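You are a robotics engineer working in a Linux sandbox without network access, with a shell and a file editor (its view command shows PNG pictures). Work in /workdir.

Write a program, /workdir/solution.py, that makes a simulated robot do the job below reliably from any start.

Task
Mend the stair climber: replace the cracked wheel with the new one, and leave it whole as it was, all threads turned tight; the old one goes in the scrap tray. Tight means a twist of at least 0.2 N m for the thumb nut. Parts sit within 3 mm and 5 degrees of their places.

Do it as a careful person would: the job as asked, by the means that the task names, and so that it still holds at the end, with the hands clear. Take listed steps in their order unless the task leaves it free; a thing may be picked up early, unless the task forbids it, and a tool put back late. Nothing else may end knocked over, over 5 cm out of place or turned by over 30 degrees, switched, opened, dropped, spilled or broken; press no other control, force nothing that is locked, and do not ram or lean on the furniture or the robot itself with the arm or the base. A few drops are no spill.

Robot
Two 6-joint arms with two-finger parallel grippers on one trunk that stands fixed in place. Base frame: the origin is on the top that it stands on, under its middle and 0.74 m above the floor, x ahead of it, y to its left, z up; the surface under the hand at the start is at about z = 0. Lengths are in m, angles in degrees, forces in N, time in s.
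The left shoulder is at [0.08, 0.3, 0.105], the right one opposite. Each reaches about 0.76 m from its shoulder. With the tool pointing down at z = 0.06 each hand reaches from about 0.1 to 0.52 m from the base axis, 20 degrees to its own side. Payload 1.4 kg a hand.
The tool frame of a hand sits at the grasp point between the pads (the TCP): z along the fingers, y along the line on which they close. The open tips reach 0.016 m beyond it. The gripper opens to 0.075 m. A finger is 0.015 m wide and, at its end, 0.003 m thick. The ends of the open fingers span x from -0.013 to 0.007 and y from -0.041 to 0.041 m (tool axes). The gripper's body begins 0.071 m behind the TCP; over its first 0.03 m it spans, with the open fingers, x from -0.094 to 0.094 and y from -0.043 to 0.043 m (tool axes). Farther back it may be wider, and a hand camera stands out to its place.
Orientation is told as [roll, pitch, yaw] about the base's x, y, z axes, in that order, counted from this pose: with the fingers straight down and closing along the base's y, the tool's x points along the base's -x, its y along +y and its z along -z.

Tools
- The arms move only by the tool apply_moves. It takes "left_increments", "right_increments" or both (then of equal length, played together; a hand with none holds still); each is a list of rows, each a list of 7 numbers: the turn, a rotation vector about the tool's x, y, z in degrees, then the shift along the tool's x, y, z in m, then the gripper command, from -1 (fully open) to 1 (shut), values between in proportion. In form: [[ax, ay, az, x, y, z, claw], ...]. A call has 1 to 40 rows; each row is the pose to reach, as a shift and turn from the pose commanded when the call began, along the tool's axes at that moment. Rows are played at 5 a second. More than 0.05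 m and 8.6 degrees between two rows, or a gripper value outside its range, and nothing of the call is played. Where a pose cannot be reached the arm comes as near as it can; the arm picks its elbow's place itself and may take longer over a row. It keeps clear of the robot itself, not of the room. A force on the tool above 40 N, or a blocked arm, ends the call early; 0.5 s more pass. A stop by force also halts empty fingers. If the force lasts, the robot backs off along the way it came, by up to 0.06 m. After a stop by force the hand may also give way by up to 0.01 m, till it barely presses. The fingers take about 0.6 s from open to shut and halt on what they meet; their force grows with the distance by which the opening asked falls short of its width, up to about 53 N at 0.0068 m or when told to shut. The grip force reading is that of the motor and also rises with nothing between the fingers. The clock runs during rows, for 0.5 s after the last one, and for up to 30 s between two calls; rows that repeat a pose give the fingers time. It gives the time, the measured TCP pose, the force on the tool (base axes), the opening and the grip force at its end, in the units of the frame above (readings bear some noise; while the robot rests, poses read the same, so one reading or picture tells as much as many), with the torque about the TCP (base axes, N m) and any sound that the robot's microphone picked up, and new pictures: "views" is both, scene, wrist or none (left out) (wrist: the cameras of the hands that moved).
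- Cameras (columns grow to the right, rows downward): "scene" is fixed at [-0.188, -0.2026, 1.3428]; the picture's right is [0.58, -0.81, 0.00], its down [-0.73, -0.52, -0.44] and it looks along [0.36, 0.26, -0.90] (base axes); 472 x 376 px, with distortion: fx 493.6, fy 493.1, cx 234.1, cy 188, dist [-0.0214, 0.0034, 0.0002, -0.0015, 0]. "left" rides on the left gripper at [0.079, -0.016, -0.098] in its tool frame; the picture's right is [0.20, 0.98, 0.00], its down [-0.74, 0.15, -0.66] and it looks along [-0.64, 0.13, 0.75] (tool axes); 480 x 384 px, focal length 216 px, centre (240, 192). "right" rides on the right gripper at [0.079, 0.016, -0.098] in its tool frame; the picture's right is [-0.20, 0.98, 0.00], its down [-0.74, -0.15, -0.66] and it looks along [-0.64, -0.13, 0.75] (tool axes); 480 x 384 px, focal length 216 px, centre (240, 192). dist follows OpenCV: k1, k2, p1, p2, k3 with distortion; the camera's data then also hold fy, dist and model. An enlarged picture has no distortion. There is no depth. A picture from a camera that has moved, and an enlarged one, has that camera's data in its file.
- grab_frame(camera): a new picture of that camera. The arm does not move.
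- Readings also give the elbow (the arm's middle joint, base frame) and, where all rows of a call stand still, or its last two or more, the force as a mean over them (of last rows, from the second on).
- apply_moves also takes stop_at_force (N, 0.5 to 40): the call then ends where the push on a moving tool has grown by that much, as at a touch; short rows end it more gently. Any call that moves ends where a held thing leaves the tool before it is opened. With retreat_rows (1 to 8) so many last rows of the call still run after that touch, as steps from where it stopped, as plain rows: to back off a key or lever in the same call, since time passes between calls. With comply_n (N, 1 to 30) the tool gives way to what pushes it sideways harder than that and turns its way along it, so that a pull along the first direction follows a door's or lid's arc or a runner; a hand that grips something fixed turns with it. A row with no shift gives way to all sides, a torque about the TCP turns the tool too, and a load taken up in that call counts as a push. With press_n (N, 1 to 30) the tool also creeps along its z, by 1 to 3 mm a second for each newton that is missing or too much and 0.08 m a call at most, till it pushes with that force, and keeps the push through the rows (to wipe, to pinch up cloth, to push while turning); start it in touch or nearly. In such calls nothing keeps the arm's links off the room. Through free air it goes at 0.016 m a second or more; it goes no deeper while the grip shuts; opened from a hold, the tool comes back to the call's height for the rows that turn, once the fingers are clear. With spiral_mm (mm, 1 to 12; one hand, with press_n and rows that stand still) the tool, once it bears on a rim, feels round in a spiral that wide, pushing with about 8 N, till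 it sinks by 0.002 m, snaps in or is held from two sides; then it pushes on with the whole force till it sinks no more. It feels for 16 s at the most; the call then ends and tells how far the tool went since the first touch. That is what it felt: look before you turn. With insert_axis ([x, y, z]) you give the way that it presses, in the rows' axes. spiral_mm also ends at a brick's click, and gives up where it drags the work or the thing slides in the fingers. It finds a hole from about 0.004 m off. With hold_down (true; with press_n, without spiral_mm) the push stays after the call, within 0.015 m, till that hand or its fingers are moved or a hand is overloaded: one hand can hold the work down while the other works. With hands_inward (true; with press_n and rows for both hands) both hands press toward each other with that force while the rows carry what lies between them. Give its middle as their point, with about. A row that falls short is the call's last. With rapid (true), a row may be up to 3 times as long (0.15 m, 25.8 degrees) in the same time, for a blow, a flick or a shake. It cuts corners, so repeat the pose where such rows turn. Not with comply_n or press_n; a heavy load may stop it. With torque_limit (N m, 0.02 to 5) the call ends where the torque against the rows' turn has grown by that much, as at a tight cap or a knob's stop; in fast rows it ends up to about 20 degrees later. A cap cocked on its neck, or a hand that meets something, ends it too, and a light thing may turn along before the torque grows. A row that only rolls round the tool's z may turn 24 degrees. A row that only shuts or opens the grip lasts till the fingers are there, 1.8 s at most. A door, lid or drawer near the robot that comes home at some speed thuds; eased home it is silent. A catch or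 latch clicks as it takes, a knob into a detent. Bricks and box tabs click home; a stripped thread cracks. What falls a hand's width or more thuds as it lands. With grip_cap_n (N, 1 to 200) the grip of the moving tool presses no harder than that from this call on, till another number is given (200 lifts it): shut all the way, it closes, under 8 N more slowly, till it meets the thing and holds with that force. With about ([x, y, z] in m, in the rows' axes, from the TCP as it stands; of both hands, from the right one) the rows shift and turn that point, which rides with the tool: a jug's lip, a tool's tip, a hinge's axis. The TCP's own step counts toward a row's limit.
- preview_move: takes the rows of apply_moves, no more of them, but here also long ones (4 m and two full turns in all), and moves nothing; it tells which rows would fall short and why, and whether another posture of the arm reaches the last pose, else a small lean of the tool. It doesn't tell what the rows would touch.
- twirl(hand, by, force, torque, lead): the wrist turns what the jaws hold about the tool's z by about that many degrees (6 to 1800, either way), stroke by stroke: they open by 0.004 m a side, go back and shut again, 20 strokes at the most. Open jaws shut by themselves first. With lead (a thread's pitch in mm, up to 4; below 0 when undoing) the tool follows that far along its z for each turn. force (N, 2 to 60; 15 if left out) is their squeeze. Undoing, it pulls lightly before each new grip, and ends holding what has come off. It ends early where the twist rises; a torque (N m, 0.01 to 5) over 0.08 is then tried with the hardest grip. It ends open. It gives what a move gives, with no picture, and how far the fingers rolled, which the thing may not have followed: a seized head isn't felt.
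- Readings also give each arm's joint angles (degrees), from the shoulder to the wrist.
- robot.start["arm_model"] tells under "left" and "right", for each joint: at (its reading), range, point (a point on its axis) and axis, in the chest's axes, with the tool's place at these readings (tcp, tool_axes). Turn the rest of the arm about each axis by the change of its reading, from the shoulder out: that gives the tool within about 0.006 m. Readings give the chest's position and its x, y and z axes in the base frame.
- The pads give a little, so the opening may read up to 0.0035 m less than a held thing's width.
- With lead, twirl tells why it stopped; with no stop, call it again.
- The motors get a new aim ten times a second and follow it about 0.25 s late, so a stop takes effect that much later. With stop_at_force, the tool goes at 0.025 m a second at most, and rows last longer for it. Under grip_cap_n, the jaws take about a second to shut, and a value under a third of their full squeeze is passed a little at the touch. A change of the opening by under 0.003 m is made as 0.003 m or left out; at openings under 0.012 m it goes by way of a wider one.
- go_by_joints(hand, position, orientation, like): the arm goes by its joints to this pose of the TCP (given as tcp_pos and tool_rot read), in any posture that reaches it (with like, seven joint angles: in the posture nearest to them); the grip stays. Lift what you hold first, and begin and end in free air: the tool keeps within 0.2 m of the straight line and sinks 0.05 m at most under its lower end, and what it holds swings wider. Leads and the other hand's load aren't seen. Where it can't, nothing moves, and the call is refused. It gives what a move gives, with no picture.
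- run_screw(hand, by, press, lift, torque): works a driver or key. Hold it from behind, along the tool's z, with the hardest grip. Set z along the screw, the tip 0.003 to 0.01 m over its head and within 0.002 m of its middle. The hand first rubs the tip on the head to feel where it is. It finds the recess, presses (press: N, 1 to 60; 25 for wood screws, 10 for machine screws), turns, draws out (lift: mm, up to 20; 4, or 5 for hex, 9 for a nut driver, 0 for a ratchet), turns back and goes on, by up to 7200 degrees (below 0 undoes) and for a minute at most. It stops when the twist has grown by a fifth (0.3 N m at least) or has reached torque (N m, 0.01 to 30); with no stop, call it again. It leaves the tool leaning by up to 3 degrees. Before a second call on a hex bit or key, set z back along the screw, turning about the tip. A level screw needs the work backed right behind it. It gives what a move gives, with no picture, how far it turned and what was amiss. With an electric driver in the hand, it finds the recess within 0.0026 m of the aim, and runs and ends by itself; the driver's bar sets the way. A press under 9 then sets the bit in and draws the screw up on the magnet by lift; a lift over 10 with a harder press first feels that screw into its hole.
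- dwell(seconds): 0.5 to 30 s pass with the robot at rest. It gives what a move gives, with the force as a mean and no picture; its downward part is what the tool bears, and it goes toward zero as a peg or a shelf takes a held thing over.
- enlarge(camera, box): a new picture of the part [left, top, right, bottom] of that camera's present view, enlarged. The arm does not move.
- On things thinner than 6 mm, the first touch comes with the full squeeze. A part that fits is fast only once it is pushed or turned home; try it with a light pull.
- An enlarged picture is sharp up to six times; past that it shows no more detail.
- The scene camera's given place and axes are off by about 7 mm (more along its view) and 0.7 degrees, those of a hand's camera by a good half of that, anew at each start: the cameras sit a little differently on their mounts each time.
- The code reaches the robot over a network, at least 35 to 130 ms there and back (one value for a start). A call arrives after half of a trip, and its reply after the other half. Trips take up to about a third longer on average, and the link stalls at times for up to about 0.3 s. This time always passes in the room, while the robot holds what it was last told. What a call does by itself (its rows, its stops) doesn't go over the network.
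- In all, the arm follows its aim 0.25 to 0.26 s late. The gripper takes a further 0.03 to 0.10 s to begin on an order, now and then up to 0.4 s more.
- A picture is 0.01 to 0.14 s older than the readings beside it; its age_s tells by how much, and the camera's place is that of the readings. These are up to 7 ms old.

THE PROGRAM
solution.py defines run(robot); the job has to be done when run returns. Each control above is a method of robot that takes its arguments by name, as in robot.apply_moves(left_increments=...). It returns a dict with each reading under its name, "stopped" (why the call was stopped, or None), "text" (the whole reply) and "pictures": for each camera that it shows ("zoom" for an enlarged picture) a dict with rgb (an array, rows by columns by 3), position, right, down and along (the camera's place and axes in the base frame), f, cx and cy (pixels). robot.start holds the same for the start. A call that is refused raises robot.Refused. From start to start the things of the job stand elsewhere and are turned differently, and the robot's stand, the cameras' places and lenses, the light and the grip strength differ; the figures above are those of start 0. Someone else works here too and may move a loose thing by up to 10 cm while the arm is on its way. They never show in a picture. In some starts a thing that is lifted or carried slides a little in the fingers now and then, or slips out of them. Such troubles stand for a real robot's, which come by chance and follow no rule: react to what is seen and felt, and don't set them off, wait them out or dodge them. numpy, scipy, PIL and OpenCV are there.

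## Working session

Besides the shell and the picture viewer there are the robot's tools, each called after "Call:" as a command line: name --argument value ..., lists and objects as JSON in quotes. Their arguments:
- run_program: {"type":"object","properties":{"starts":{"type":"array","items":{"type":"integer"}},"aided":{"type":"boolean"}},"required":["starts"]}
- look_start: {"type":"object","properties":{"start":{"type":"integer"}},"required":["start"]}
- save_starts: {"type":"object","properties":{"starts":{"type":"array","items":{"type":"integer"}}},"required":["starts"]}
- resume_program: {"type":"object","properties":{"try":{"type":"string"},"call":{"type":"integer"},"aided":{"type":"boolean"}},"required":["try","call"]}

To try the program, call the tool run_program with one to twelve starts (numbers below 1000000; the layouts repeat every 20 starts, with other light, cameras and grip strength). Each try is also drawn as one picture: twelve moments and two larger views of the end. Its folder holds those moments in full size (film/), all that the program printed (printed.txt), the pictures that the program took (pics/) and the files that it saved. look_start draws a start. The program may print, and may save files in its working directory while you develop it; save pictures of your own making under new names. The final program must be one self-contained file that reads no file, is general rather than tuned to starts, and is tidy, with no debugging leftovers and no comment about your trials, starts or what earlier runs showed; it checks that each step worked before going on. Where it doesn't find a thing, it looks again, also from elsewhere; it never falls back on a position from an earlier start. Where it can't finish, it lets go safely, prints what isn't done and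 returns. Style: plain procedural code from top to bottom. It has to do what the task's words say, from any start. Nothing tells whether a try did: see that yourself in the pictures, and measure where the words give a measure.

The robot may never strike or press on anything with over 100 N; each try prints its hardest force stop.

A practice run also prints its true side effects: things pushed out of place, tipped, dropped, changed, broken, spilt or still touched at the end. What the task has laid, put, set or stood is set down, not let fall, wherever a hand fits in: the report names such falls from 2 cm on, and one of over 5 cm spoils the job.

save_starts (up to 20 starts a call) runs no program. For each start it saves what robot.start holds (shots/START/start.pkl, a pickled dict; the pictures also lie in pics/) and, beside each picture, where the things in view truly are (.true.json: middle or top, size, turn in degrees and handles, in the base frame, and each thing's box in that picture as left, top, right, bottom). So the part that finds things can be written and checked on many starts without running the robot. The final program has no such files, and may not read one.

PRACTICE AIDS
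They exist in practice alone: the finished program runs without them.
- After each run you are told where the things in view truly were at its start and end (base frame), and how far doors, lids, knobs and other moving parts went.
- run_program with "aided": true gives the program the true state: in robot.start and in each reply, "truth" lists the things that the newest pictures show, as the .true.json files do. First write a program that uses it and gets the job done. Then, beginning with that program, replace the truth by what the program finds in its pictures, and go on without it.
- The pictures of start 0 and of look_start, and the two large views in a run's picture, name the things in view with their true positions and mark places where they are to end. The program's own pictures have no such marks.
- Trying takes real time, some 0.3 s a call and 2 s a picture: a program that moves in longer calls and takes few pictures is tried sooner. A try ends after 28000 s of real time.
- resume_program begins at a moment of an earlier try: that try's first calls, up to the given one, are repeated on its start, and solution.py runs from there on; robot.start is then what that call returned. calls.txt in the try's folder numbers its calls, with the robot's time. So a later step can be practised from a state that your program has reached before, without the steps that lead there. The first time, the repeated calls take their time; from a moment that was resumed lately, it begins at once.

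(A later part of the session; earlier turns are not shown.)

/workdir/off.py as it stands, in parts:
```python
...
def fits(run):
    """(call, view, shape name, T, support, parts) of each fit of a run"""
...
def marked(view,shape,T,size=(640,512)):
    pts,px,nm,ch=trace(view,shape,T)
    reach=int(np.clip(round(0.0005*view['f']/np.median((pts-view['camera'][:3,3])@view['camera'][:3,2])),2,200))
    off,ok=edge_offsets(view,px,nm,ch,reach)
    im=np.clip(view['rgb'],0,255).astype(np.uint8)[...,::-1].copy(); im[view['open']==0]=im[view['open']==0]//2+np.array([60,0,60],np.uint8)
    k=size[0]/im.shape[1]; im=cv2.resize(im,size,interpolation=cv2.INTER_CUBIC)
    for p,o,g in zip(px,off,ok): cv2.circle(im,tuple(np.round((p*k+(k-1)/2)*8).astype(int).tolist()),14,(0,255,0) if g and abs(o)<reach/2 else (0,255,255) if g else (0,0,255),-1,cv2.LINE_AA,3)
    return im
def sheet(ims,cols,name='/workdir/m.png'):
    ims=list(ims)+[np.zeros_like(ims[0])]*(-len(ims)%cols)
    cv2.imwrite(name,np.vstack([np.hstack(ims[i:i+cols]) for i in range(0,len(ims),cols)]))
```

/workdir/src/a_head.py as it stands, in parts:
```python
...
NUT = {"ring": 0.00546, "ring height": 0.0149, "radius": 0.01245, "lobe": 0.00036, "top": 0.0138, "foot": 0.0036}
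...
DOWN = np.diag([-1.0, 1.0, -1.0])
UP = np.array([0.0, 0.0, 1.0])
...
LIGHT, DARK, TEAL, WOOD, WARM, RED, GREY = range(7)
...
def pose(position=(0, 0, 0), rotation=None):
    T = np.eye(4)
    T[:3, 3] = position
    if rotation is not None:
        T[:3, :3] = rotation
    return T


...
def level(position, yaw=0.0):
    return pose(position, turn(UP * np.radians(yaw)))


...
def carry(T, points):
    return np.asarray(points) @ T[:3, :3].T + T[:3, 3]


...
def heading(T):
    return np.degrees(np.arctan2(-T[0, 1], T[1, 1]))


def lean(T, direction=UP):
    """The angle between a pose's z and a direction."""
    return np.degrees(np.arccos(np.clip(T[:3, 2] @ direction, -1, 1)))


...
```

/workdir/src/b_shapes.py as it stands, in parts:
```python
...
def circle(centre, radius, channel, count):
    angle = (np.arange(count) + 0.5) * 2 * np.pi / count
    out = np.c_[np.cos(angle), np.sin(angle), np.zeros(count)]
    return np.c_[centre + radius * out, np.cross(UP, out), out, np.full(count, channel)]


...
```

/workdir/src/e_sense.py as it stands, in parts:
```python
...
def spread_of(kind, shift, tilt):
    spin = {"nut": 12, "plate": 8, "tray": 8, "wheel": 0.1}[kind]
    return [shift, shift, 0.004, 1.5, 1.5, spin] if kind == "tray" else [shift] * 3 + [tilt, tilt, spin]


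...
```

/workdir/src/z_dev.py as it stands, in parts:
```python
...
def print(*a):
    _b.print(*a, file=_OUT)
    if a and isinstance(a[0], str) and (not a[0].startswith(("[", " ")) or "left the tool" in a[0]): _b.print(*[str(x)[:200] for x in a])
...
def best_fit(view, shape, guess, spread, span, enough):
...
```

```bash
cd /workdir; for d in runs/027_start*; do echo "== $d"; grep -h -E "INJECTED|left the tool|make_out|^Stopped" $d/log.txt | sed -e 's/joints allow.*stopped/stopped/' | cut -c1-190 | head -24; done
```

```text
== runs/027_start140
[151 t563] INJECTED DROP nut [0.3294, 0.0339, 0.0365] 0.0
[154 t568]   make_out nut [313.43  37.39   1.25] lean 1 
[197 t647] INJECTED DROP plate [0.3006, 0.4179, 0.056] 0.0
[200 t654]   make_out plate [283.24 407.62  12.49] lean 1 
[230 t731] INJECTED DROP cracked wheel [0.3024, 0.1336, 0.1437] 0.0
[247 t781]   make_out cracked wheel [290.85 156.68  43.84] lean 0 
[287 t889] INJECTED DROP new wheel [0.3051, 0.1526, 0.1374] 0.0
[291 t895]   make_out new wheel [291.22 156.68  44.25] lean 0 
[321 t982]   make_out plate [273.82 486.22  13.34] lean 1 
   [332 apply_moves] left stopped in row 12 (left hand): the held thing left the tool; the commanded pose is now the measured one
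[335 t1021]   make_out plate [277.01 484.34  13.29] lean 1 
== runs/027_start142
[177 t603] INJECTED DROP cracked wheel [0.3153, -0.2503, 0.1411] 0.0
[189 t627]   make_out cracked wheel [ 320.05 -247.32   24.05] lean 31 
[275 t830] INJECTED DROP plate [0.3378, -0.0922, 0.1131] 0.0285
== runs/027_start145
[149 t567] INJECTED DROP nut [0.2229, -0.1659, 0.0344] 0.0
[152 t575]   make_out nut [ 228.54 -164.81   10.2 ] lean 1 
[203 t672] INJECTED DROP cracked wheel [0.316, -0.2332, 0.1415] 0.0
[214 t704]   make_out cracked wheel [ 328.08 -223.06   25.45] lean 34 
   [239 apply_moves] right stopped in row 18 (right hand): the held thing left the tool; the commanded pose is now the measured one
[242 t784]   make_out cracked wheel [ 334.33 -401.21   22.44] lean 1 
[298 t932] INJECTED DROP plate [0.2457, -0.0943, 0.1176] 0.0
[302 t938]   make_out plate [190.58 -93.5   13.34] lean 0 
[395 t1214]   make_out nut [292.84  71.23  10.78] lean 1 
[420 t1282] INJECTED DROP nut [0.3929, -0.0935, 0.11] 0.0
[432 t1321]   make_out nut [396.93 -29.63  31.25] lean 92 
[444 t1354]   make_out nut None 
[457 t1388]   make_out nut None 
[462 t1399]   make_out nut None 
[475 t1428]   make_out nut None 
[481 t1444]   make_out nut None 
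[493 t1474]   make_out nut None 
[497 t1482]   make_out nut None 
[510 t1512]   make_out nut [394.05 -34.57  38.43] lean 74 
[518 t1531]   make_out nut [397.49 -30.08  30.74] lean 92 
Stopped: the nut can't be found within reach
== runs/027_start147
[160 t569] INJECTED DROP plate [0.1836, 0.0928, 0.0908] 0.0
[163 t575]   make_out plate [185.76  76.73  15.92] lean 1 
[208 t660]   make_out new wheel [ 325.12 -251.84   21.04] lean 1 
[257 t805] INJECTED DROP plate [0.2798, -0.0818, 0.1053] 0.0284
== runs/027_start150
[191 t618] INJECTED DROP cracked wheel [0.33, -0.4327, 0.1267] 0.0
[198 t633]   make_out cracked wheel [ 319.65 -402.38   23.26] lean 0 
[229 t708] INJECTED DROP new wheel [0.2942, -0.2059, 0.1404] 0.0
[232 t713]   make_out new wheel [ 284.86 -260.07   19.14] lean 0 
   [243 apply_moves] right stopped in row 7 (right hand): the held thing left the tool; the commanded pose is now the measured one
[246 t746]   make_out new wheel [ 284.4  -261.42   19.42] lean 0 
== runs/027_start151
[52 t192] INJECTED DROP nut [0.2451, 0.0075, 0.0233] 0.0248
[162 t564] INJECTED DROP plate [0.1739, -0.0967, 0.1178] 0.0
[165 t568]   make_out plate [ 234.98 -108.94   43.57] lean 36 
[203 t651] INJECTED DROP cracked wheel [0.3278, -0.4694, 0.1184] 0.0
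[206 t656]   make_out cracked wheel [ 325.87 -468.31   22.66] lean 1 
[234 t724]   make_out new wheel [ 411.28 -291.24   19.71] lean 0 
[249 t756] INJECTED DROP new wheel [0.3966, -0.2996, 0.1206] 0.0
[252 t762]   make_out new wheel [ 398.65 -299.11   18.12] lean 0 
== runs/027_start153
   [50 apply_moves] left stopped in row 5 (left hand): the held thing left the tool; the commanded pose is now the measured one
[53 t202]   make_out nut [ 89.28 125.45   4.74] lean 7 
[180 t602] INJECTED DROP plate [0.1268, -0.0766, 0.0946] 0.0
[183 t608]   make_out plate [143.58 -80.26  14.44] lean 1 
[236 t745] INJECTED DROP new wheel [0.3936, 0.0043, 0.1391] 0.0
[239 t753]   make_out new wheel [401.72   2.4   19.27] lean 0 
[282 t882] INJECTED DROP plate [0.2359, 0.0408, 0.1087] 0.0285
Stopped: a nut doesn't catch its thread
== runs/027_start154
[93 t371] INJECTED DROP nut [0.2625, -0.2544, 0.0716] 0.0
[96 t376]   make_out nut [ 293.79 -210.97    8.89] lean 10 
[129 t459]   make_out nut [ 293.61 -209.02    4.85] lean 8 
[170 t548]   make_out nut [ 293.41 -208.89    5.88] lean 8 
[208 t625]   make_out nut [ 293.83 -209.69    5.56] lean 8 
Stopped: the nut can't be gripped
== runs/027_start155
[92 t367] INJECTED DROP nut [0.2716, -0.2218, 0.1291] 0.0
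[95 t372]   make_out nut [ 317.6  -279.27    9.73] lean 1 
[175 t604] INJECTED DROP plate [0.156, -0.0034, 0.038] 0.0289
[216 t690] INJECTED DROP new wheel [0.3077, -0.1421, 0.1453] 0.0
[220 t696]   make_out new wheel [ 324.05 -134.72   44.36] lean 0 
== runs/027_start156
[97 t366] INJECTED DROP nut [0.2757, -0.2979, 0.0345] 0.0
[100 t371]   make_out nut [ 281.55 -299.52    9.1 ] lean 1 
[222 t683] INJECTED DROP new wheel [0.3075, -0.1886, 0.1294] 0.0
[226 t689]   make_out new wheel [ 313.5  -186.69   44.34] lean 0 
[257 t778]   make_out plate [  74.18 -120.79   14.83] lean 1 
[270 t807] INJECTED DROP plate [0.1294, -0.129, 0.1199] 0.0
[273 t813]   make_out plate [  76.8  -122.76   13.98] lean 1 
== runs/027_start157
[102 t396] INJECTED DROP nut [0.2968, -0.1854, 0.1288] 0.0
[116 t428]   make_out nut None 
[120 t433]   make_out nut None 
[124 t437]   make_out nut None 
[134 t451]   make_out nut None 
[148 t478]   make_out nut None 
[159 t497]   make_out nut None 
[171 t514]   make_out nut None 
[183 t533]   make_out nut None 
[194 t552]   make_out nut None 
[202 t567]   make_out nut None 
[210 t578]   make_out nut None 
[223 t601]   make_out nut None 
[228 t613]   make_out nut None 
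[240 t632]   make_out nut None 
[251 t649]   make_out nut None 
[258 t659]   make_out nut None 
[267 t673]   make_out nut None 
[275 t687]   make_out nut None 
[287 t714]   make_out nut None 
[297 t733]   make_out nut None 
[313 t772]   make_out nut None 
[326 t804]   make_out nut None 
[331 t813]   make_out nut None 
== runs/027_start159
[169 t604] INJECTED DROP plate [0.1206, -0.1148, 0.0274] 0.0282
[188 t644]   make_out scrap tray [ 284.59 -424.23   16.76] lean 1 
[360 t1268] INJECTED DROP nut [0.2703, -0.0747, 0.1254] 0.0
[376 t1313]   make_out nut None 
[388 t1346]   make_out nut [278.3  -89.7  101.77] lean 0 
```

```bash
cd /workdir; grep -v "   fit" runs/027_start153/log.txt | awk '/>> undo|>> start_thread/{p=($0 ~ /start_thread/)} p' | cut -c1-230 | head -60
```

```text
[307 t948] >> start_thread 
[307 t949] >> line_up 
[309 t969]   travel   | tcp [280.83  69.71 106.89] yaw 69.4 lean 0.0 w 24.2 F [1.0, -1.6, 1.4] Mz -0.02 TRUE [('thumb nut', (0.266, 0.068, 0.097), 114.0, 180)]
[310 t970]   align  True off [ 0.71 -0.12 -0.64 -2.36  1.86  0.11] | tcp [279.75  67.34 107.86] yaw 68.8 lean 0.5 w 24.2 F [1.0, -1.6, 1.4] Mz -0.02 
[311 t972]   see_grasp  True g [-0.11  0.08 20.39] tilt [-0.05 -0.28] | tcp [279.75  67.34 107.86] yaw 68.8 lean 0.5 w 24.2 F [1.0, -1.6, 1.4] Mz -0.02 
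[313 t984]   settle   | tcp [282.87  70.08 103.72] yaw 70.0 lean 0.3 w 24.2 F [0.1, 1.7, 0.3] Mz -0.05 
[314 t986]   align  True off [ 0.34 -0.13 -0.65 -2.31  1.81  0.16] | tcp [284.15  71.5  103.85] yaw 70.4 lean 0.2 w 24.2 F [0.1, 1.7, 0.3] Mz -0.05 
[316 t996]   settle   | tcp [283.81  68.91 104.13] yaw 70.1 lean 0.5 w 24.2 F [1.3, 0.9, 0.8] Mz -0.03 
[317 t998]   align  True off [ 0.39 -0.08 -0.71 -2.3   1.81  0.13] | tcp [283.8   68.56 104.16] yaw 70.0 lean 0.5 w 24.2 F [1.3, 0.9, 0.8] Mz -0.03 
[319 t1009]   settle   | tcp [280.73  71.39 102.56] yaw 70.0 lean 0.1 w 24.2 F [0.1, 1.1, 1.2] Mz -0.07 
[320 t1010]   align  True off [ 0.37 -0.09 -0.67 -2.31  1.83  0.18] | tcp [280.74  71.6  102.38] yaw 70.0 lean 0.1 w 24.2 F [0.1, 1.1, 1.2] Mz -0.07 
[322 t1020]   settle   | tcp [282.18  67.5  103.46] yaw 70.1 lean 0.3 w 24.2 F [1.0, 0.8, 1.2] Mz -0.01 
[323 t1021]   align  True off [ 0.34 -0.13 -0.61 -2.4   1.81  0.1 ] | tcp [282.31  67.51 103.44] yaw 70.1 lean 0.4 w 24.2 F [1.0, 0.8, 1.2] Mz -0.01 
[325 t1031]   settle   | tcp [282.33  69.31 103.56] yaw 70.0 lean 0.2 w 24.2 F [0.4, 0.1, 1.7] Mz -0.05 
[326 t1033]   align  True off [ 0.4  -0.14 -0.61 -2.39  1.66  0.2 ] | tcp [281.85  68.74 103.72] yaw 70.0 lean 0.3 w 24.2 F [0.4, 0.1, 1.7] Mz -0.05 
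[328 t1043]   settle   | tcp [281.38  70.75 103.82] yaw 69.9 lean 0.1 w 24.2 F [0.3, -0.2, 0.5] Mz 0.01 
[329 t1044]   align  True off [ 0.47 -0.14 -0.58 -2.4   1.67  0.06] | tcp [280.95  70.6  103.68] yaw 69.7 lean 0.1 w 24.2 F [0.3, -0.2, 0.5] Mz 0.01 
[331 t1054]   settle   | tcp [282.36  70.31 103.53] yaw 69.9 lean 0.3 w 24.2 F [-0.1, 0.9, 0.6] Mz -0.06 
[332 t1055]   align  True off [ 0.61 -0.18 -0.6  -2.36  1.71  0.17] | tcp [281.9   69.9  103.78] yaw 69.9 lean 0.3 w 24.2 F [-0.1, 0.9, 0.6] Mz -0.06 
[332 t1055]   line_up   | tcp [281.9   69.9  103.78] yaw 69.9 lean 0.3 w 24.2 F [-0.1, 0.9, 0.6] Mz -0.06 TRUE [('thumb nut', (0.268, 0.071, 0.093), 115.0, 179)]
[333 t1059]   lower  4.83 | tcp [280.75  69.85  98.22] yaw 69.9 lean 0.1 w 24.2 F [1.2, -0.5, 7.7] Mz -0.05 TRUE [('thumb nut', (0.267, 0.071, 0.087), 115.0, 179)]
[334 t1061]   align  True off [ 0.52 -0.14 -0.65 -2.29  1.82  0.11] | tcp [281.18  70.48  98.12] yaw 69.9 lean 0.1 w 24.2 F [1.2, -0.5, 7.7] Mz -0.05 
[335 t1076]   swing   | tcp [283.14  68.63  90.97] yaw -161.0 lean 0.2 w 24.2 F [1.6, -1.8, 0.9] Mz 0.04 TRUE [('thumb nut', (0.268, 0.069, 0.079), -116.0, 179)]
[338 t1085]   see_grasp  True g [ 0.29  0.01 22.63] tilt [-0.09  0.01] | tcp [281.89  70.69 103.58] yaw -161.0 lean 1.1 w 24.0 F [0.1, 0.1, -2.4] Mz 0.0 TRUE [('thumb nut', (0.267, 0.071, 0.088), -116.0, 178)]
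[338 t1085] >> line_up 
[340 t1111]   travel   | tcp [283.11  71.12 105.43] yaw 69.4 lean 0.7 w 24.0 F [0.4, -0.4, 1.8] Mz -0.05 TRUE [('thumb nut', (0.269, 0.071, 0.092), 114.0, 179)]
[341 t1112]   align  True off [ 0.55 -0.12 -0.58 -2.38  1.74  0.11] | tcp [282.92  70.83 105.12] yaw 69.4 lean 0.7 w 24.0 F [0.4, -0.4, 1.8] Mz -0.05 
[342 t1114]   see_grasp  True g [ 0.2   0.02 22.74] tilt [-0.03 -0.  ] | tcp [282.92  70.83 105.12] yaw 69.4 lean 0.7 w 24.0 F [0.4, -0.4, 1.8] Mz -0.05 
[344 t1123]   settle   | tcp [283.13  70.5  105.08] yaw 69.7 lean 0.0 w 24.0 F [0.7, 0.6, 0.9] Mz -0.04 
[345 t1124]   align  True off [ 0.5  -0.13 -0.6  -2.32  1.62  0.25] | tcp [283.09  70.46 105.32] yaw 69.9 lean 0.1 w 24.0 F [0.7, 0.6, 0.9] Mz -0.04 
[347 t1134]   settle   | tcp [281.39  71.14 106.16] yaw 69.5 lean 0.1 w 24.0 F [1.1, 1.1, 1.1] Mz -0.01 
[348 t1135]   align  True off [ 0.25 -0.11 -0.6  -2.38  1.59  0.22] | tcp [282.47  71.89 106.02] yaw 69.7 lean 0.1 w 24.0 F [1.1, 1.1, 1.1] Mz -0.01 
[350 t1146]   settle   | tcp [281.64  70.33 106.39] yaw 69.9 lean 0.4 w 24.0 F [1.2, 0.0, 1.6] Mz -0.01 
[351 t1148]   align  True off [ 0.3  -0.05 -0.65 -2.36  1.65  0.23] | tcp [281.71  70.19 106.3 ] yaw 69.9 lean 0.3 w 24.0 F [1.2, 0.0, 1.6] Mz -0.01 
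[352 t1154]   settle   | tcp [282.21  69.79 105.83] yaw 69.9 lean 0.0 w 24.0 F [-0.4, 0.0, 0.8] Mz 0.0 
[353 t1155]   align  True off [ 0.32 -0.08 -0.62 -2.41  1.66  0.22] | tcp [282.21  69.66 105.87] yaw 69.8 lean 0.1 w 24.0 F [-0.4, 0.0, 0.8] Mz 0.0 
[353 t1155]   line_up   | tcp [282.21  69.66 105.87] yaw 69.8 lean 0.1 w 24.0 F [-0.4, 0.0, 0.8] Mz 0.0 TRUE [('thumb nut', (0.268, 0.07, 0.093), 115.0, 180)]
[354 t1159]   lower  -0.81 | tcp [282.6   68.77  94.93] yaw 69.7 lean 0.0 w 24.0 F [0.3, 0.1, 1.3] Mz 0.0 TRUE [('thumb nut', (0.269, 0.07, 0.082), 115.0, 180)]
[355 t1161]   align  True off [ 0.25 -0.07 -0.66 -2.3   1.68  0.23] | tcp [282.67  69.28  95.  ] yaw 69.8 lean 0.1 w 24.0 F [0.3, 0.1, 1.3] Mz 0.0 
[356 t1175]   swing   | tcp [283.67  69.4   94.24] yaw -161.3 lean 0.1 w 24.0 F [2.6, -2.8, 1.0] Mz 0.08 TRUE [('thumb nut', (0.268, 0.069, 0.08), -117.0, 179)]
[359 t1183]   see_grasp  True g [ 0.08  0.06 22.88] tilt [ 0.09 -0.02] | tcp [281.54  70.33 110.58] yaw -161.7 lean 1.0 w 24.0 F [0.3, -0.1, -1.2] Mz -0.05 TRUE [('thumb nut', (0.267, 0.071, 0.096), -117.0, 179)]
[359 t1183] >> line_up 
[361 t1205]   travel   | tcp [280.82  69.27 108.02] yaw 68.6 lean 0.7 w 24.0 F [1.3, 1.3, 1.5] Mz -0.07 TRUE [('thumb nut', (0.267, 0.07, 0.095), 114.0, 179)]
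[362 t1206]   align  True off [ 0.31 -0.1  -0.62 -2.39  1.79  0.24] | tcp [280.95  69.16 107.94] yaw 68.5 lean 0.6 w 24.0 F [1.3, 1.3, 1.5] Mz -0.07 
[363 t1207]   see_grasp  True g [ 0.16  0.02 22.76] tilt [0.06 0.08] | tcp [280.95  69.16 107.94] yaw 68.5 lean 0.6 w 24.0 F [1.3, 1.3, 1.5] Mz -0.07 
[365 t1217]   settle   | tcp [281.9   70.1  106.73] yaw 70.0 lean 0.2 w 24.0 F [0.2, 1.4, 0.9] Mz -0.05 
[366 t1218]   align  True off [ 0.29 -0.04 -0.7  -2.33  1.59  0.21] | tcp [281.67  69.66 106.93] yaw 70.0 lean 0.4 w 24.0 F [0.2, 1.4, 0.9] Mz -0.05 
[368 t1228]   settle   | tcp [282.12  70.52 104.06] yaw 70.1 lean 0.0 w 24.0 F [1.0, 0.7, 2.5] Mz -0.04 
[369 t1229]   align  True off [ 0.28 -0.1  -0.62 -2.33  1.53  0.2 ] | tcp [281.8   70.65 104.06] yaw 70.1 lean 0.0 w 24.0 F [1.0, 0.7, 2.5] Mz -0.04 
[371 t1241]   settle   | tcp [281.96  69.56 106.26] yaw 70.5 lean 0.3 w 24.0 F [0.8, 0.5, 1.9] Mz -0.04 
[372 t1242]   align  True off [ 0.39 -0.11 -0.63 -2.35  1.73  0.16] | tcp [281.93  69.52 106.22] yaw 70.3 lean 0.1 w 24.0 F [0.8, 0.5, 1.9] Mz -0.04 
[374 t1254]   settle   | tcp [282.83  70.38 108.69] yaw 69.9 lean 0.4 w 24.0 F [0.3, 0.5, 1.2] Mz -0.03 
[375 t1256]   align  True off [ 0.27 -0.01 -0.75 -2.25  1.58  0.21] | tcp [283.15  70.39 108.8 ] yaw 70.1 lean 0.4 w 24.0 F [0.3, 0.5, 1.2] Mz -0.03 
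[377 t1267]   settle   | tcp [281.78  70.74 105.26] yaw 69.6 lean 0.2 w 24.0 F [0.8, 0.6, 1.7] Mz -0.05 
[378 t1269]   align  True off [ 0.37 -0.1  -0.58 -2.43  1.56  0.21] | tcp [281.33  70.35 104.95] yaw 69.5 lean 0.3 w 24.0 F [0.8, 0.6, 1.7] Mz -0.05 
[380 t1279]   settle   | tcp [281.12  70.75 105.36] yaw 70.1 lean 0.3 w 24.0 F [0.3, -1.1, 0.8] Mz -0.01 
[381 t1280]   align  True off [ 0.25 -0.09 -0.62 -2.35  1.57  0.18] | tcp [281.46  71.34 105.49] yaw 70.2 lean 0.3 w 24.0 F [0.3, -1.1, 0.8] Mz -0.01 
[383 t1289]   settle   | tcp [283.07  69.72 104.18] yaw 70.1 lean 0.1 w 24.0 F [0.6, -0.2, 2.0] Mz -0.06 
[384 t1290]   align  True off [ 0.28 -0.1  -0.62 -2.38  1.56  0.13] | tcp [282.99  69.52 104.22] yaw 70.0 lean 0.2 w 24.0 F [0.6, -0.2, 2.0] Mz -0.06 
[386 t1300]   settle   | tcp [282.08  70.77 105.9 ] yaw 70.2 lean 0.2 w 24.0 F [0.4, 0.3, 1.4] Mz 0.04 
```

```bash
cd /workdir; grep -v "   fit" runs/027_start153/log.txt | awk -F'[][ ]' '$2>=40 && $2<=75' | cut -c1-250 | head -60
```

```text
[40 t160]   swing   | tcp [283.11  71.12  97.13] yaw -161.4 lean 0.2 w 42.6 F [1.2, -3.0, 1.2] Mz 0.05 TRUE [('thumb nut', (0.268, 0.07, 0.084), -137.0, 0)]
[41 t161]   align  True off [-0.02  0.14 -0.61 -2.24  1.19 -0.18] | tcp [283.7   71.7   97.18] yaw -161.3 lean 0.1 w 42.6 F [1.2, -3.0, 1.2] Mz 0.05 
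[42 t167]   swing   | tcp [281.98  64.91 102.47] yaw 68.7 lean 0.9 w 24.6 F [3.0, -1.9, 1.3] Mz -0.02 TRUE [('thumb nut', (0.269, 0.066, 0.09), 93.0, 1)]
[44 t171]   see_grasp  True g [-1.81  0.03 20.39] tilt [ 0.47 -0.01] | tcp [282.32  65.69 112.72] yaw 69.0 lean 1.0 w 24.6 F [-1.1, 0.7, -2.2] Mz 0.03 TRUE [('thumb nut', (0.269, 0.067, 0.1), 93.0, 1)]
[44 t171] >> park 
[47 t189]   travel   | tcp [127.59 122.82  69.  ] yaw -161.2 lean 0.5 w 24.6 F [-0.9, -0.9, 1.5] Mz 0.06 TRUE [('thumb nut', (0.112, 0.125, 0.055), -137.0, 1)]
[48 t190]   spot_is_bare  True | tcp [127.59 122.82  69.  ] yaw -161.2 lean 0.5 w 24.6 F [-0.9, -0.9, 1.5] Mz 0.06 
[48 t190] >> set_down 
[49 t191]   see_grasp  True g [-1.9   0.07 20.48] tilt [ 0.53 -0.13] | tcp [127.59 122.82  69.  ] yaw -161.2 lean 0.5 w 24.6 F [-0.9, -0.9, 1.5] Mz 0.06 
[50 t193] >> take nut
[50 t193] CHECKPOINT s50 call 50
[50 t193] >> search nut
[51 t199]   travel   | tcp [132.23 118.89 147.11] yaw -68.9 lean 0.3 w 0.0 F [-2.0, 2.7, -1.7] Mz -0.06 TRUE [('thumb nut', (0.075, 0.127, 0.008), -36.0, 180)]
[53 t202]       fallen [ 89.35 125.42   0.  ] best 0.87 [ 89.25 126.33  -2.7 ] lean 7 all 7:0.87 7:0.85 7:0.84 7:0.84 7:0.83 7:0.83 level 0.74
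[53 t202]   make_out nut [ 89.28 125.45   4.74] lean 7 
[55 t207]   travel   | tcp [ 86.9  121.59  42.02] yaw -80.8 lean 6.9 w 42.9 F [-0.1, -0.3, 1.1] Mz -0.04 
[56 t208]   see nut True | tcp [ 86.9  121.59  42.02] yaw -80.8 lean 6.9 w 42.9 F [-0.1, -0.3, 1.1] Mz -0.04 
[57 t210]   settle   | tcp [ 86.87 121.53  36.6 ] yaw -80.7 lean 6.9 w 42.9 F [0.6, -0.3, 1.3] Mz 0.01 
[58 t212]   see nut True | tcp [ 86.87 121.53  36.6 ] yaw -80.7 lean 6.9 w 42.9 F [0.6, -0.3, 1.3] Mz 0.01 
[60 t214]   see nut True | tcp [ 87.15 124.82  20.55] yaw -80.4 lean 6.8 w 42.9 F [-0.6, -0.4, 1.6] Mz 0.07 
[60 t214]   straddle nut True | tcp [ 87.15 124.82  20.55] yaw -80.4 lean 6.8 w 42.9 F [-0.6, -0.4, 1.6] Mz 0.07 
[61 t216]   close_on nut True | tcp [ 87.25 124.31  20.17] yaw -80.5 lean 6.7 w 24.3 F [-0.8, -0.7, 3.0] Mz 0.06 
[63 t220]   see_grasp  True g [-1.62 -0.09 20.49] tilt [2.96 0.01] | tcp [ 86.4  124.31  33.95] yaw -80.6 lean 6.6 w 24.3 F [0.2, -0.5, -2.0] Mz -0.01 TRUE [('thumb nut', (0.075, 0.126, 0.021), -36.0, 180)]
[63 t220] >> park 
[65 t227]   travel   | tcp [125.03 121.7   72.53] yaw -160.0 lean 2.7 w 24.3 F [-0.8, -2.9, 0.6] Mz 0.0 TRUE [('thumb nut', (0.11, 0.123, 0.059), -116.0, 176)]
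[66 t228]   spot_is_bare  True | tcp [125.03 121.7   72.53] yaw -160.0 lean 2.7 w 24.3 F [-0.8, -2.9, 0.6] Mz 0.0 
[66 t228] >> set_down 
[67 t228]   see_grasp  True g [-1.96 -0.08 20.79] tilt [3.67 0.08] | tcp [125.03 121.7   72.53] yaw -160.0 lean 2.7 w 24.3 F [-0.8, -2.9, 0.6] Mz 0.0 
[68 t232]   travel   | tcp [124.47 122.61  32.87] yaw -160.5 lean 3.0 w 24.3 F [0.1, -0.3, 2.3] Mz -0.02 TRUE [('thumb nut', (0.11, 0.126, 0.02), -116.0, 176)]
[69 t235]   lower  5.19 | tcp [123.84 123.18  20.73] yaw -160.4 lean 3.2 w 24.3 F [-2.4, 0.2, 10.9] Mz -0.03 TRUE [('thumb nut', (0.11, 0.126, 0.008), -116.0, 176)]
[71 t238]   let_go   | tcp [123.41 123.18  21.24] yaw -160.6 lean 3.2 w 42.3 F [0.2, 0.9, 0.4] Mz -0.03 TRUE [('thumb nut', (0.111, 0.126, 0.008), -116.0, 180)]
[72 t239]   see nut True | tcp [123.41 123.18  21.24] yaw -160.6 lean 3.2 w 42.3 F [0.2, 0.9, 0.4] Mz -0.03 
[73 t240] CHECKPOINT 73 call 73
[73 t240] >> undo nut
[74 t245]   travel   | tcp [190.43  47.32 111.19] yaw -177.9 lean 1.0 w 42.3 F [-0.1, 1.0, 1.0] Mz 0.05 
[75 t246]   align  True off [ 0.08  0.01 -0.19 -2.44  1.32 -0.06] | tcp [190.01  48.29 110.03] yaw -177.9 lean 1.1 w 42.3 F [-0.1, 1.0, 1.0] Mz 0.05 
[75 t246]   see nut True | tcp [190.01  48.29 110.03] yaw -177.9 lean 1.1 w 42.3 F [-0.1, 1.0, 1.0] Mz 0.05 
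```

```bash
cd /workdir; cat > t.py <<'E'
from off import *
ims=[]
for run,calls in (('027_start153',[49,53,58,63,311]),('027_start154',[96,100,104]),('027_start145',[432,510,518]),('027_start159',[388])):
    seen=set()
    for n,get,name,T,s,parts in fits(run):
        if n in calls and n not in seen:
            seen.add(n); v=get()
            im=np.clip(v['rgb'],0,255).astype(np.uint8)[...,::-1].copy()
            im=(255*(im/255.)**0.6).astype(np.uint8)
            im=cv2.resize(im,(400,320)); cv2.putText(im,'%s %d %.2f'%(run[-3:],n,s),(5,20),0,0.6,(0,0,255),2); ims.append(im)
sheet(ims,4)
E
python3 t.py
```

```text
(no output)
```

View /workdir/m.png

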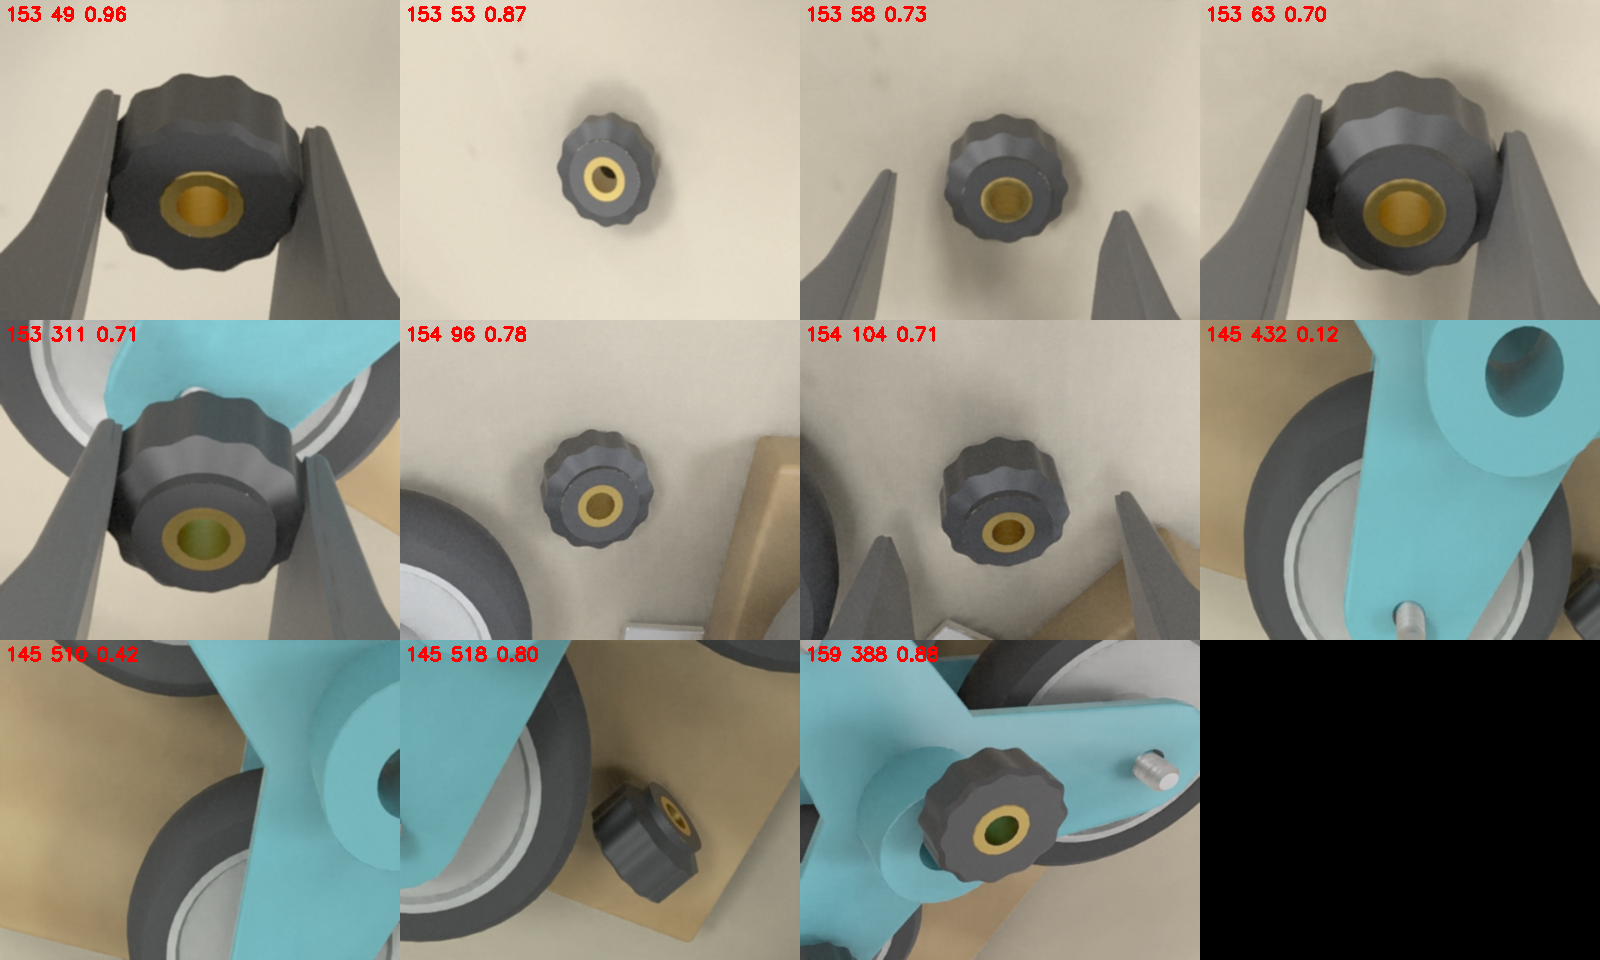

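```bash
cd /workdir; cat > t.py <<'E'
from off import *
import off
def model(ring_r, foot, top, rad=0.01245, lobe=0.00036):
    def shape(eye):
        over = eye[2] > 0
        ring = circle(UP * NUT["ring height"] * over, ring_r, WARM, 24)
        near, far = (top, foot) if over else (foot, top)
        lobes = circle(UP * near, 1.0, DARK, 96)
        angle = np.arctan2(lobes[:, 1], lobes[:, 0])[:, None]
        along, out = lobes[:, 3:6].copy(), lobes[:, 6:9].copy()
        slope = -12 * lobe * np.sin(12 * angle) / rad
        lobes[:, :2] *= rad + lobe * np.cos(12 * angle)
        lobes[:, 3:9] = np.c_[along + slope * out, out - slope * along]
        facing = out[:, :2] @ eye[:2] - rad
        lobes[facing > 0, 2] = far
        return np.vstack([ring, lobes[abs(facing) > 0.45 * np.hypot(*eye[:2])]])
    return shape
flip=pose(UP*0.0149)@pose(rotation=DOWN)
data=[]
for run,calls in (('027_start153',[49,53,56,58,60,63,67,72,311]),('027_start154',[96,100,104])):
    seen=set()
    for n,get,name,T,s,parts in fits(run):
        if n in calls and n not in seen:
            if name.startswith('fallen'): T=T[1]
            seen.add(n); c=carry(T,UP*0.0149); T=level(c-UP*0.0149,heading(T)); data.append((n,get(),T))
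ims=[]
for rr,foot,top in ((0.00546,0.0036,0.0138),(0.0052,0.0036,0.0138),(0.0052,0.0045,0.0138),(0.00546,0.0045,0.0138),(0.0052,0.005,0.0138),(0.00546,0.003,0.0138)):
    sh=model(rr,foot,top); out=[]
    for n,v,T in data:
        a=best_fit(v,nut_outline,T,spread_of('nut',0.003,1.5),0.006,0.9); b=best_fit(v,sh,T@flip,spread_of('nut',0.003,1.5),0.006,0.9)
        out.append('%d:%.2f/%.2f(%.0f)'%(n,a[1],b[1],180-lean(b[0])))
        if foot==0.0036 and rr==0.00546: ims.append(marked(v,sh,b[0],(400,320)))
    print(rr,foot,top,' '.join(out))
sheet(ims,4)
E
python3 t.py
```

```text
0.00546 0.0036 0.0138 49:0.98/0.77(1) 53:0.76/0.82(2) 56:0.77/0.91(2) 58:0.77/0.92(2) 60:0.78/0.92(1) 63:0.76/0.87(1) 67:0.74/0.89(2) 72:0.75/0.90(1) 311:0.70/0.83(0) 96:0.77/0.86(2) 104:0.74/0.84(1)
0.0052 0.0036 0.0138 49:0.98/0.78(0) 53:0.76/0.98(1) 56:0.77/1.00(1) 58:0.77/0.99(1) 60:0.78/0.97(1) 63:0.76/1.00(1) 67:0.74/0.98(3) 72:0.75/0.99(1) 311:0.70/0.95(1) 96:0.77/1.00(1) 104:0.74/0.93(1)
0.0052 0.0045 0.0138 49:0.98/0.78(1) 53:0.76/0.97(0) 56:0.77/1.00(0) 58:0.77/0.98(1) 60:0.78/1.00(1) 63:0.76/0.97(1) 67:0.74/0.93(4) 72:0.75/0.94(1) 311:0.70/0.89(1) 96:0.77/0.98(0) 104:0.74/0.89(1)
0.00546 0.0045 0.0138 49:0.98/0.77(0) 53:0.76/0.82(1) 56:0.77/0.83(1) 58:0.77/0.84(1) 60:0.78/0.84(1) 63:0.76/0.81(1) 67:0.74/0.81(3) 72:0.75/0.80(0) 311:0.70/0.77(0) 96:0.77/0.85(2) 104:0.74/0.77(1)
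0.0052 0.005 0.0138 49:0.98/0.76(2) 53:0.76/0.93(0) 56:0.77/0.91(1) 58:0.77/0.92(1) 60:0.78/0.87(1) 63:0.76/0.90(1) 67:0.74/0.84(4) 72:0.75/0.84(2) 311:0.70/0.80(2) 96:0.77/0.90(0) 104:0.74/0.84(1)
0.00546 0.003 0.0138 49:0.98/0.75(2) 53:0.76/0.89(2) 56:0.77/0.91(2) 58:0.77/0.97(2) 60:0.78/0.94(2) 63:0.76/0.93(2) 67:0.74/0.92(1) 72:0.75/0.91(3) 311:0.70/0.88(2) 96:0.77/0.88(1) 104:0.74/0.82(1)
```

View /workdir/m.png

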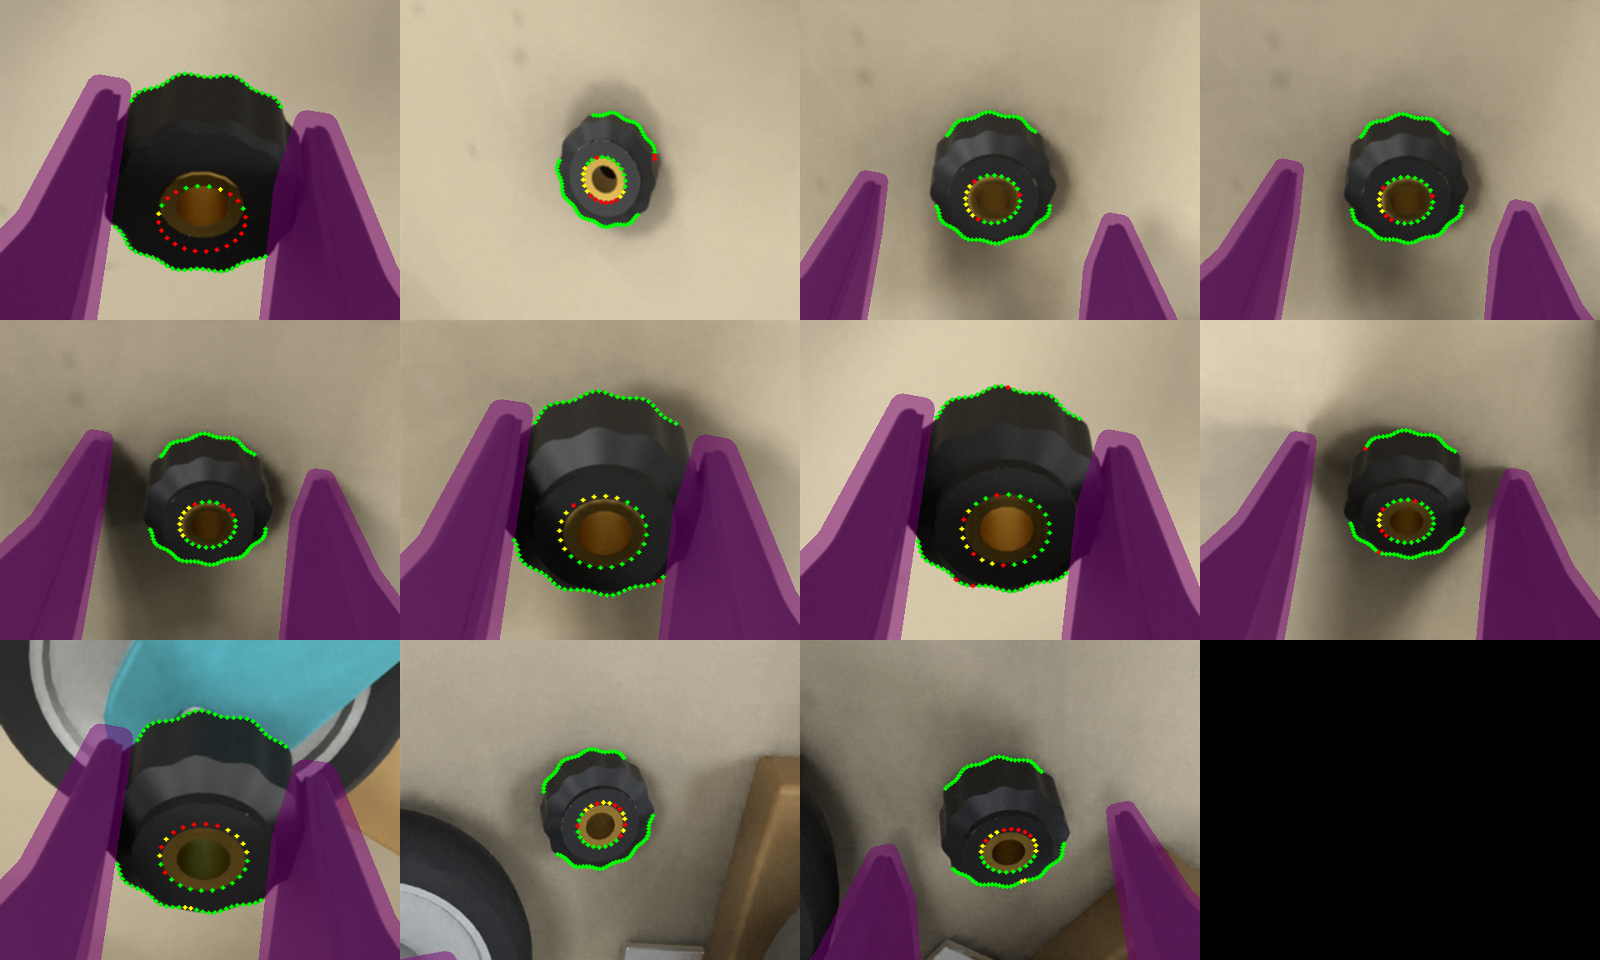

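```bash
cd /workdir; grep -v "   fit" runs/027_start154/log.txt | awk -F'[][ ]' '$2>=92 && $2<=112' | cut -c1-250 | head -30; echo; grep -v "   fit" runs/027_start157/log.txt | awk -F'[][ ]' '$2>=100 && $2<=135' | cut -c1-220 | head -30; grep -c . runs/027_start157/log.txt; grep -o "TRUE.*" runs/027_start157/log.txt | tail -3
```

```text
[93 t371] INJECTED DROP nut [0.2625, -0.2544, 0.0716] 0.0
[93 t371] >> take nut
[93 t371] CHECKPOINT s93 call 93
[93 t371] >> search nut
[94 t374]   travel   | tcp [ 273.3  -248.67  139.7 ] yaw 13.2 lean 1.1 w 0.0 F [0.6, 1.6, -1.4] Mz -0.03 TRUE [('thumb nut', (0.284, -0.212, 0.008), -17.0, 180)]
[96 t376]       fallen [ 295.48 -210.37    0.  ] best 0.78 [ 292.55 -211.35    1.5 ] lean 10 all 10:0.78 0:0.77 179:0.77 179:0.77 10:0.77 8:0.75 level 0.77
[96 t376]   make_out nut [ 293.79 -210.97    8.89] lean 10 
[97 t381]   travel   | tcp [ 287.46 -223.26   49.23] yaw 49.1 lean 8.0 w 42.6 F [-0.8, 1.2, 2.6] Mz -0.02 
[98 t382]   see nut True | tcp [ 287.46 -223.26   49.23] yaw 49.1 lean 8.0 w 42.6 F [-0.8, 1.2, 2.6] Mz -0.02 
[100 t389]   settle   | tcp [ 296.74 -216.23   35.92] yaw 50.2 lean 8.1 w 42.6 F [-1.2, 0.1, 2.3] Mz 0.05 
[101 t391]   see nut True | tcp [ 296.74 -216.23   35.92] yaw 50.2 lean 8.1 w 42.6 F [-1.2, 0.1, 2.3] Mz 0.05 TRUE [('wheel', (0.326, -0.268, 0.02), -124.0, 1)]
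[103 t398]   settle   | tcp [ 293.26 -211.94   34.45] yaw 50.1 lean 8.7 w 42.6 F [0.1, -0.7, 0.9] Mz 0.06 
[104 t399]   see nut True | tcp [ 293.26 -211.94   34.45] yaw 50.1 lean 8.7 w 42.6 F [0.1, -0.7, 0.9] Mz 0.06 TRUE [('wheel', (0.327, -0.268, 0.02), -124.0, 0)]
[108 t412]   settle   | tcp [ 294.48 -212.47   34.89] yaw 50.1 lean 8.7 w 42.6 F [0.2, -0.6, 1.4] Mz 0.01 
[109 t413]   see nut True | tcp [ 294.48 -212.47   34.89] yaw 50.1 lean 8.7 w 42.6 F [0.2, -0.6, 1.4] Mz 0.01 

[102 t396] INJECTED DROP nut [0.2968, -0.1854, 0.1288] 0.0
[102 t396] >> take nut
[102 t396] CHECKPOINT s102 call 102
[102 t396] >> search nut
[103 t399]   travel   | tcp [ 288.91 -190.79  149.87] yaw 25.3 lean 0.1 w 0.0 F [-3.2, -1.0, -2.3] Mz 0.05 TRUE [('thumb nut', (0.297, -0.592, 0.011), -112.0, 34)]
[105 t403]       fallen [322.52 -59.37   0.  ] best 0.24 [310.31 -47.97  13.46] lean 93 all 93:0.24 82:0.23 28:0.21 29:0.21 100:0.20 87:0.20 level 0.11
[106 t405]       fallen [374.52 -93.37   0.  ] best 0.27 [383.56 -93.16  15.59] lean 97 all 97:0.27 79:0.25 94:0.23 19:0.22 19:0.19 14:0.19 level 0.15
[107 t408]       fallen [424.52 -25.37   0.  ] best 0.22 [425.12 -18.91  -4.15] lean 0 all 0:0.22 75:0.21 6:0.20 20:0.18 21:0.17 180:0.14 level 0.22
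[108 t410]       fallen [274.52 -25.37   0.  ] best 0.20 [283.02 -21.54   9.01] lean 95 all 95:0.20 41:0.19 87:0.19 82:0.17 93:0.15 46:0.12 level 0.08
[109 t412]       fallen [ 352.52 -109.37   35.  ] best 0.30 [ 358.11 -117.21   43.74] lean 103 all 103:0.30 37:0.25 96:0.23 100:0.22 83:0.17 84:0.14 level 0.10
[110 t414]       fallen [304.52 -79.37  35.  ] best 0.33 [288.06 -85.89  50.6 ] lean 89 all 89:0.33 110:0.30 44:0.28 20:0.18 0:0.18 29:0.17 level 0.18
[111 t417]       fallen [268.52 -29.37  35.  ] best 0.19 [280.89 -33.92  45.24] lean 88 all 88:0.19 180:0.11 180:0.11 92:0.10 180:0.09 180:0.09 level 0.05
[112 t419]       fallen [274.97 -87.92  70.  ] best 0.27 [272.66 -95.31  93.81] lean 78 all 78:0.27 31:0.27 0:0.26 15:0.18 48:0.17 82:0.17 level 0.26
[113 t421]       fallen [ 324.52 -131.37   70.  ] best 0.30 [ 332.31 -135.17   72.4 ] lean 48 all 48:0.30 102:0.30 91:0.20 85:0.19 92:0.17 20:0.16 level 0.14
[114 t423]       fallen [ 288.52 -101.37   70.  ] best 0.25 [ 284.63 -107.43   70.73] lean 101 all 101:0.25 91:0.24 90:0.22 106:0.20 88:0.20 25:0.17 level 0.11
[115 t426]       fallen [256.52 -65.37  70.  ] best 0.20 [264.55 -55.69  64.97] lean 97 all 97:0.20 92:0.17 86:0.17 180:0.17 180:0.17 180:0.17 level 0.09
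[116 t428]       fallen [ 290.52 -187.37    0.  ] best 0.16 [ 293.03 -188.23    6.19] lean 41 all 41:0.16 0:0.11 42:0.10 23:0.10 180:0.09 180:0.09 level 0.11
[116 t428]   make_out nut None 
[118 t431]   travel   | tcp [ 235.16 -208.94  152.97] yaw 27.1 lean 1.1 w 0.0 F [2.6, 0.6, 1.9] Mz -0.02 
[120 t433]       fallen [ 146.87 -329.87    0.  ] best 0.00 [ 146.87 -329.87    0.  ] lean 0 all 0:0.00 90:0.00 90:0.00 90:0.00 90:0.00 90:0.00 level 0.00
[120 t433]   make_out nut None 
[122 t435]   travel   | tcp [ 240.73 -215.53  150.95] yaw 24.6 lean 1.1 w 0.0 F [0.8, -0.3, 0.1] Mz 0.06 
[124 t437]       fallen [ 114.87 -411.87    0.  ] best 0.00 [ 114.87 -411.87    0.  ] lean 0 all 0:0.00 90:0.00 90:0.00 90:0.00 90:0.00 90:0.00 level 0.00
[124 t437]   make_out nut None 
[126 t439]   travel   | tcp [ 210.59 -183.59  150.79] yaw 36.9 lean 0.5 w 0.0 F [1.8, 0.4, 1.7] Mz -0.01 
[128 t441]       fallen [ 170.87 -233.87    0.  ] best 0.25 [ 176.24 -226.43    7.3 ] lean 91 all 91:0.25 86:0.20 91:0.15 90:0.11 24:0.08 180:0.08 level 0.03
[129 t443]       fallen [ 160.87 -183.87    0.  ] best 0.15 [ 169.84 -190.52    6.77] lean 92 all 92:0.15 0:0.10 85:0.10 89:0.10 88:0.10 89:0.10 level 0.10
[130 t444]       fallen [ 212.87 -231.87    0.  ] best 0.28 [ 206.14 -220.7    10.49] lean 86 all 86:0.28 87:0.12 25:0.11 87:0.10 91:0.10 32:0.09 level 0.09
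[131 t446]       fallen [ 202.87 -169.87    0.  ] best 0.19 [ 200.31 -182.51    0.57] lean 34 all 34:0.19 92:0.17 31:0.13 96:0.10 1:0.09 91:0.08 level 0.09
[132 t448]       fallen [260.82 -84.22  70.  ] best 0.24 [ 263.85 -103.66   83.18] lean 30 all 30:0.24 37:0.23 41:0.23 1:0.21 93:0.20 80:0.17 level 0.21
374
TRUE [('thumb nut', (0.307, -0.042, 0.087), 49.0, 1)]
TRUE [('thumb nut', (0.306, -0.044, 0.093), 49.0, 1)]
TRUE [('thumb nut', (0.297, -0.592, 0.011), -112.0, 34)]
```

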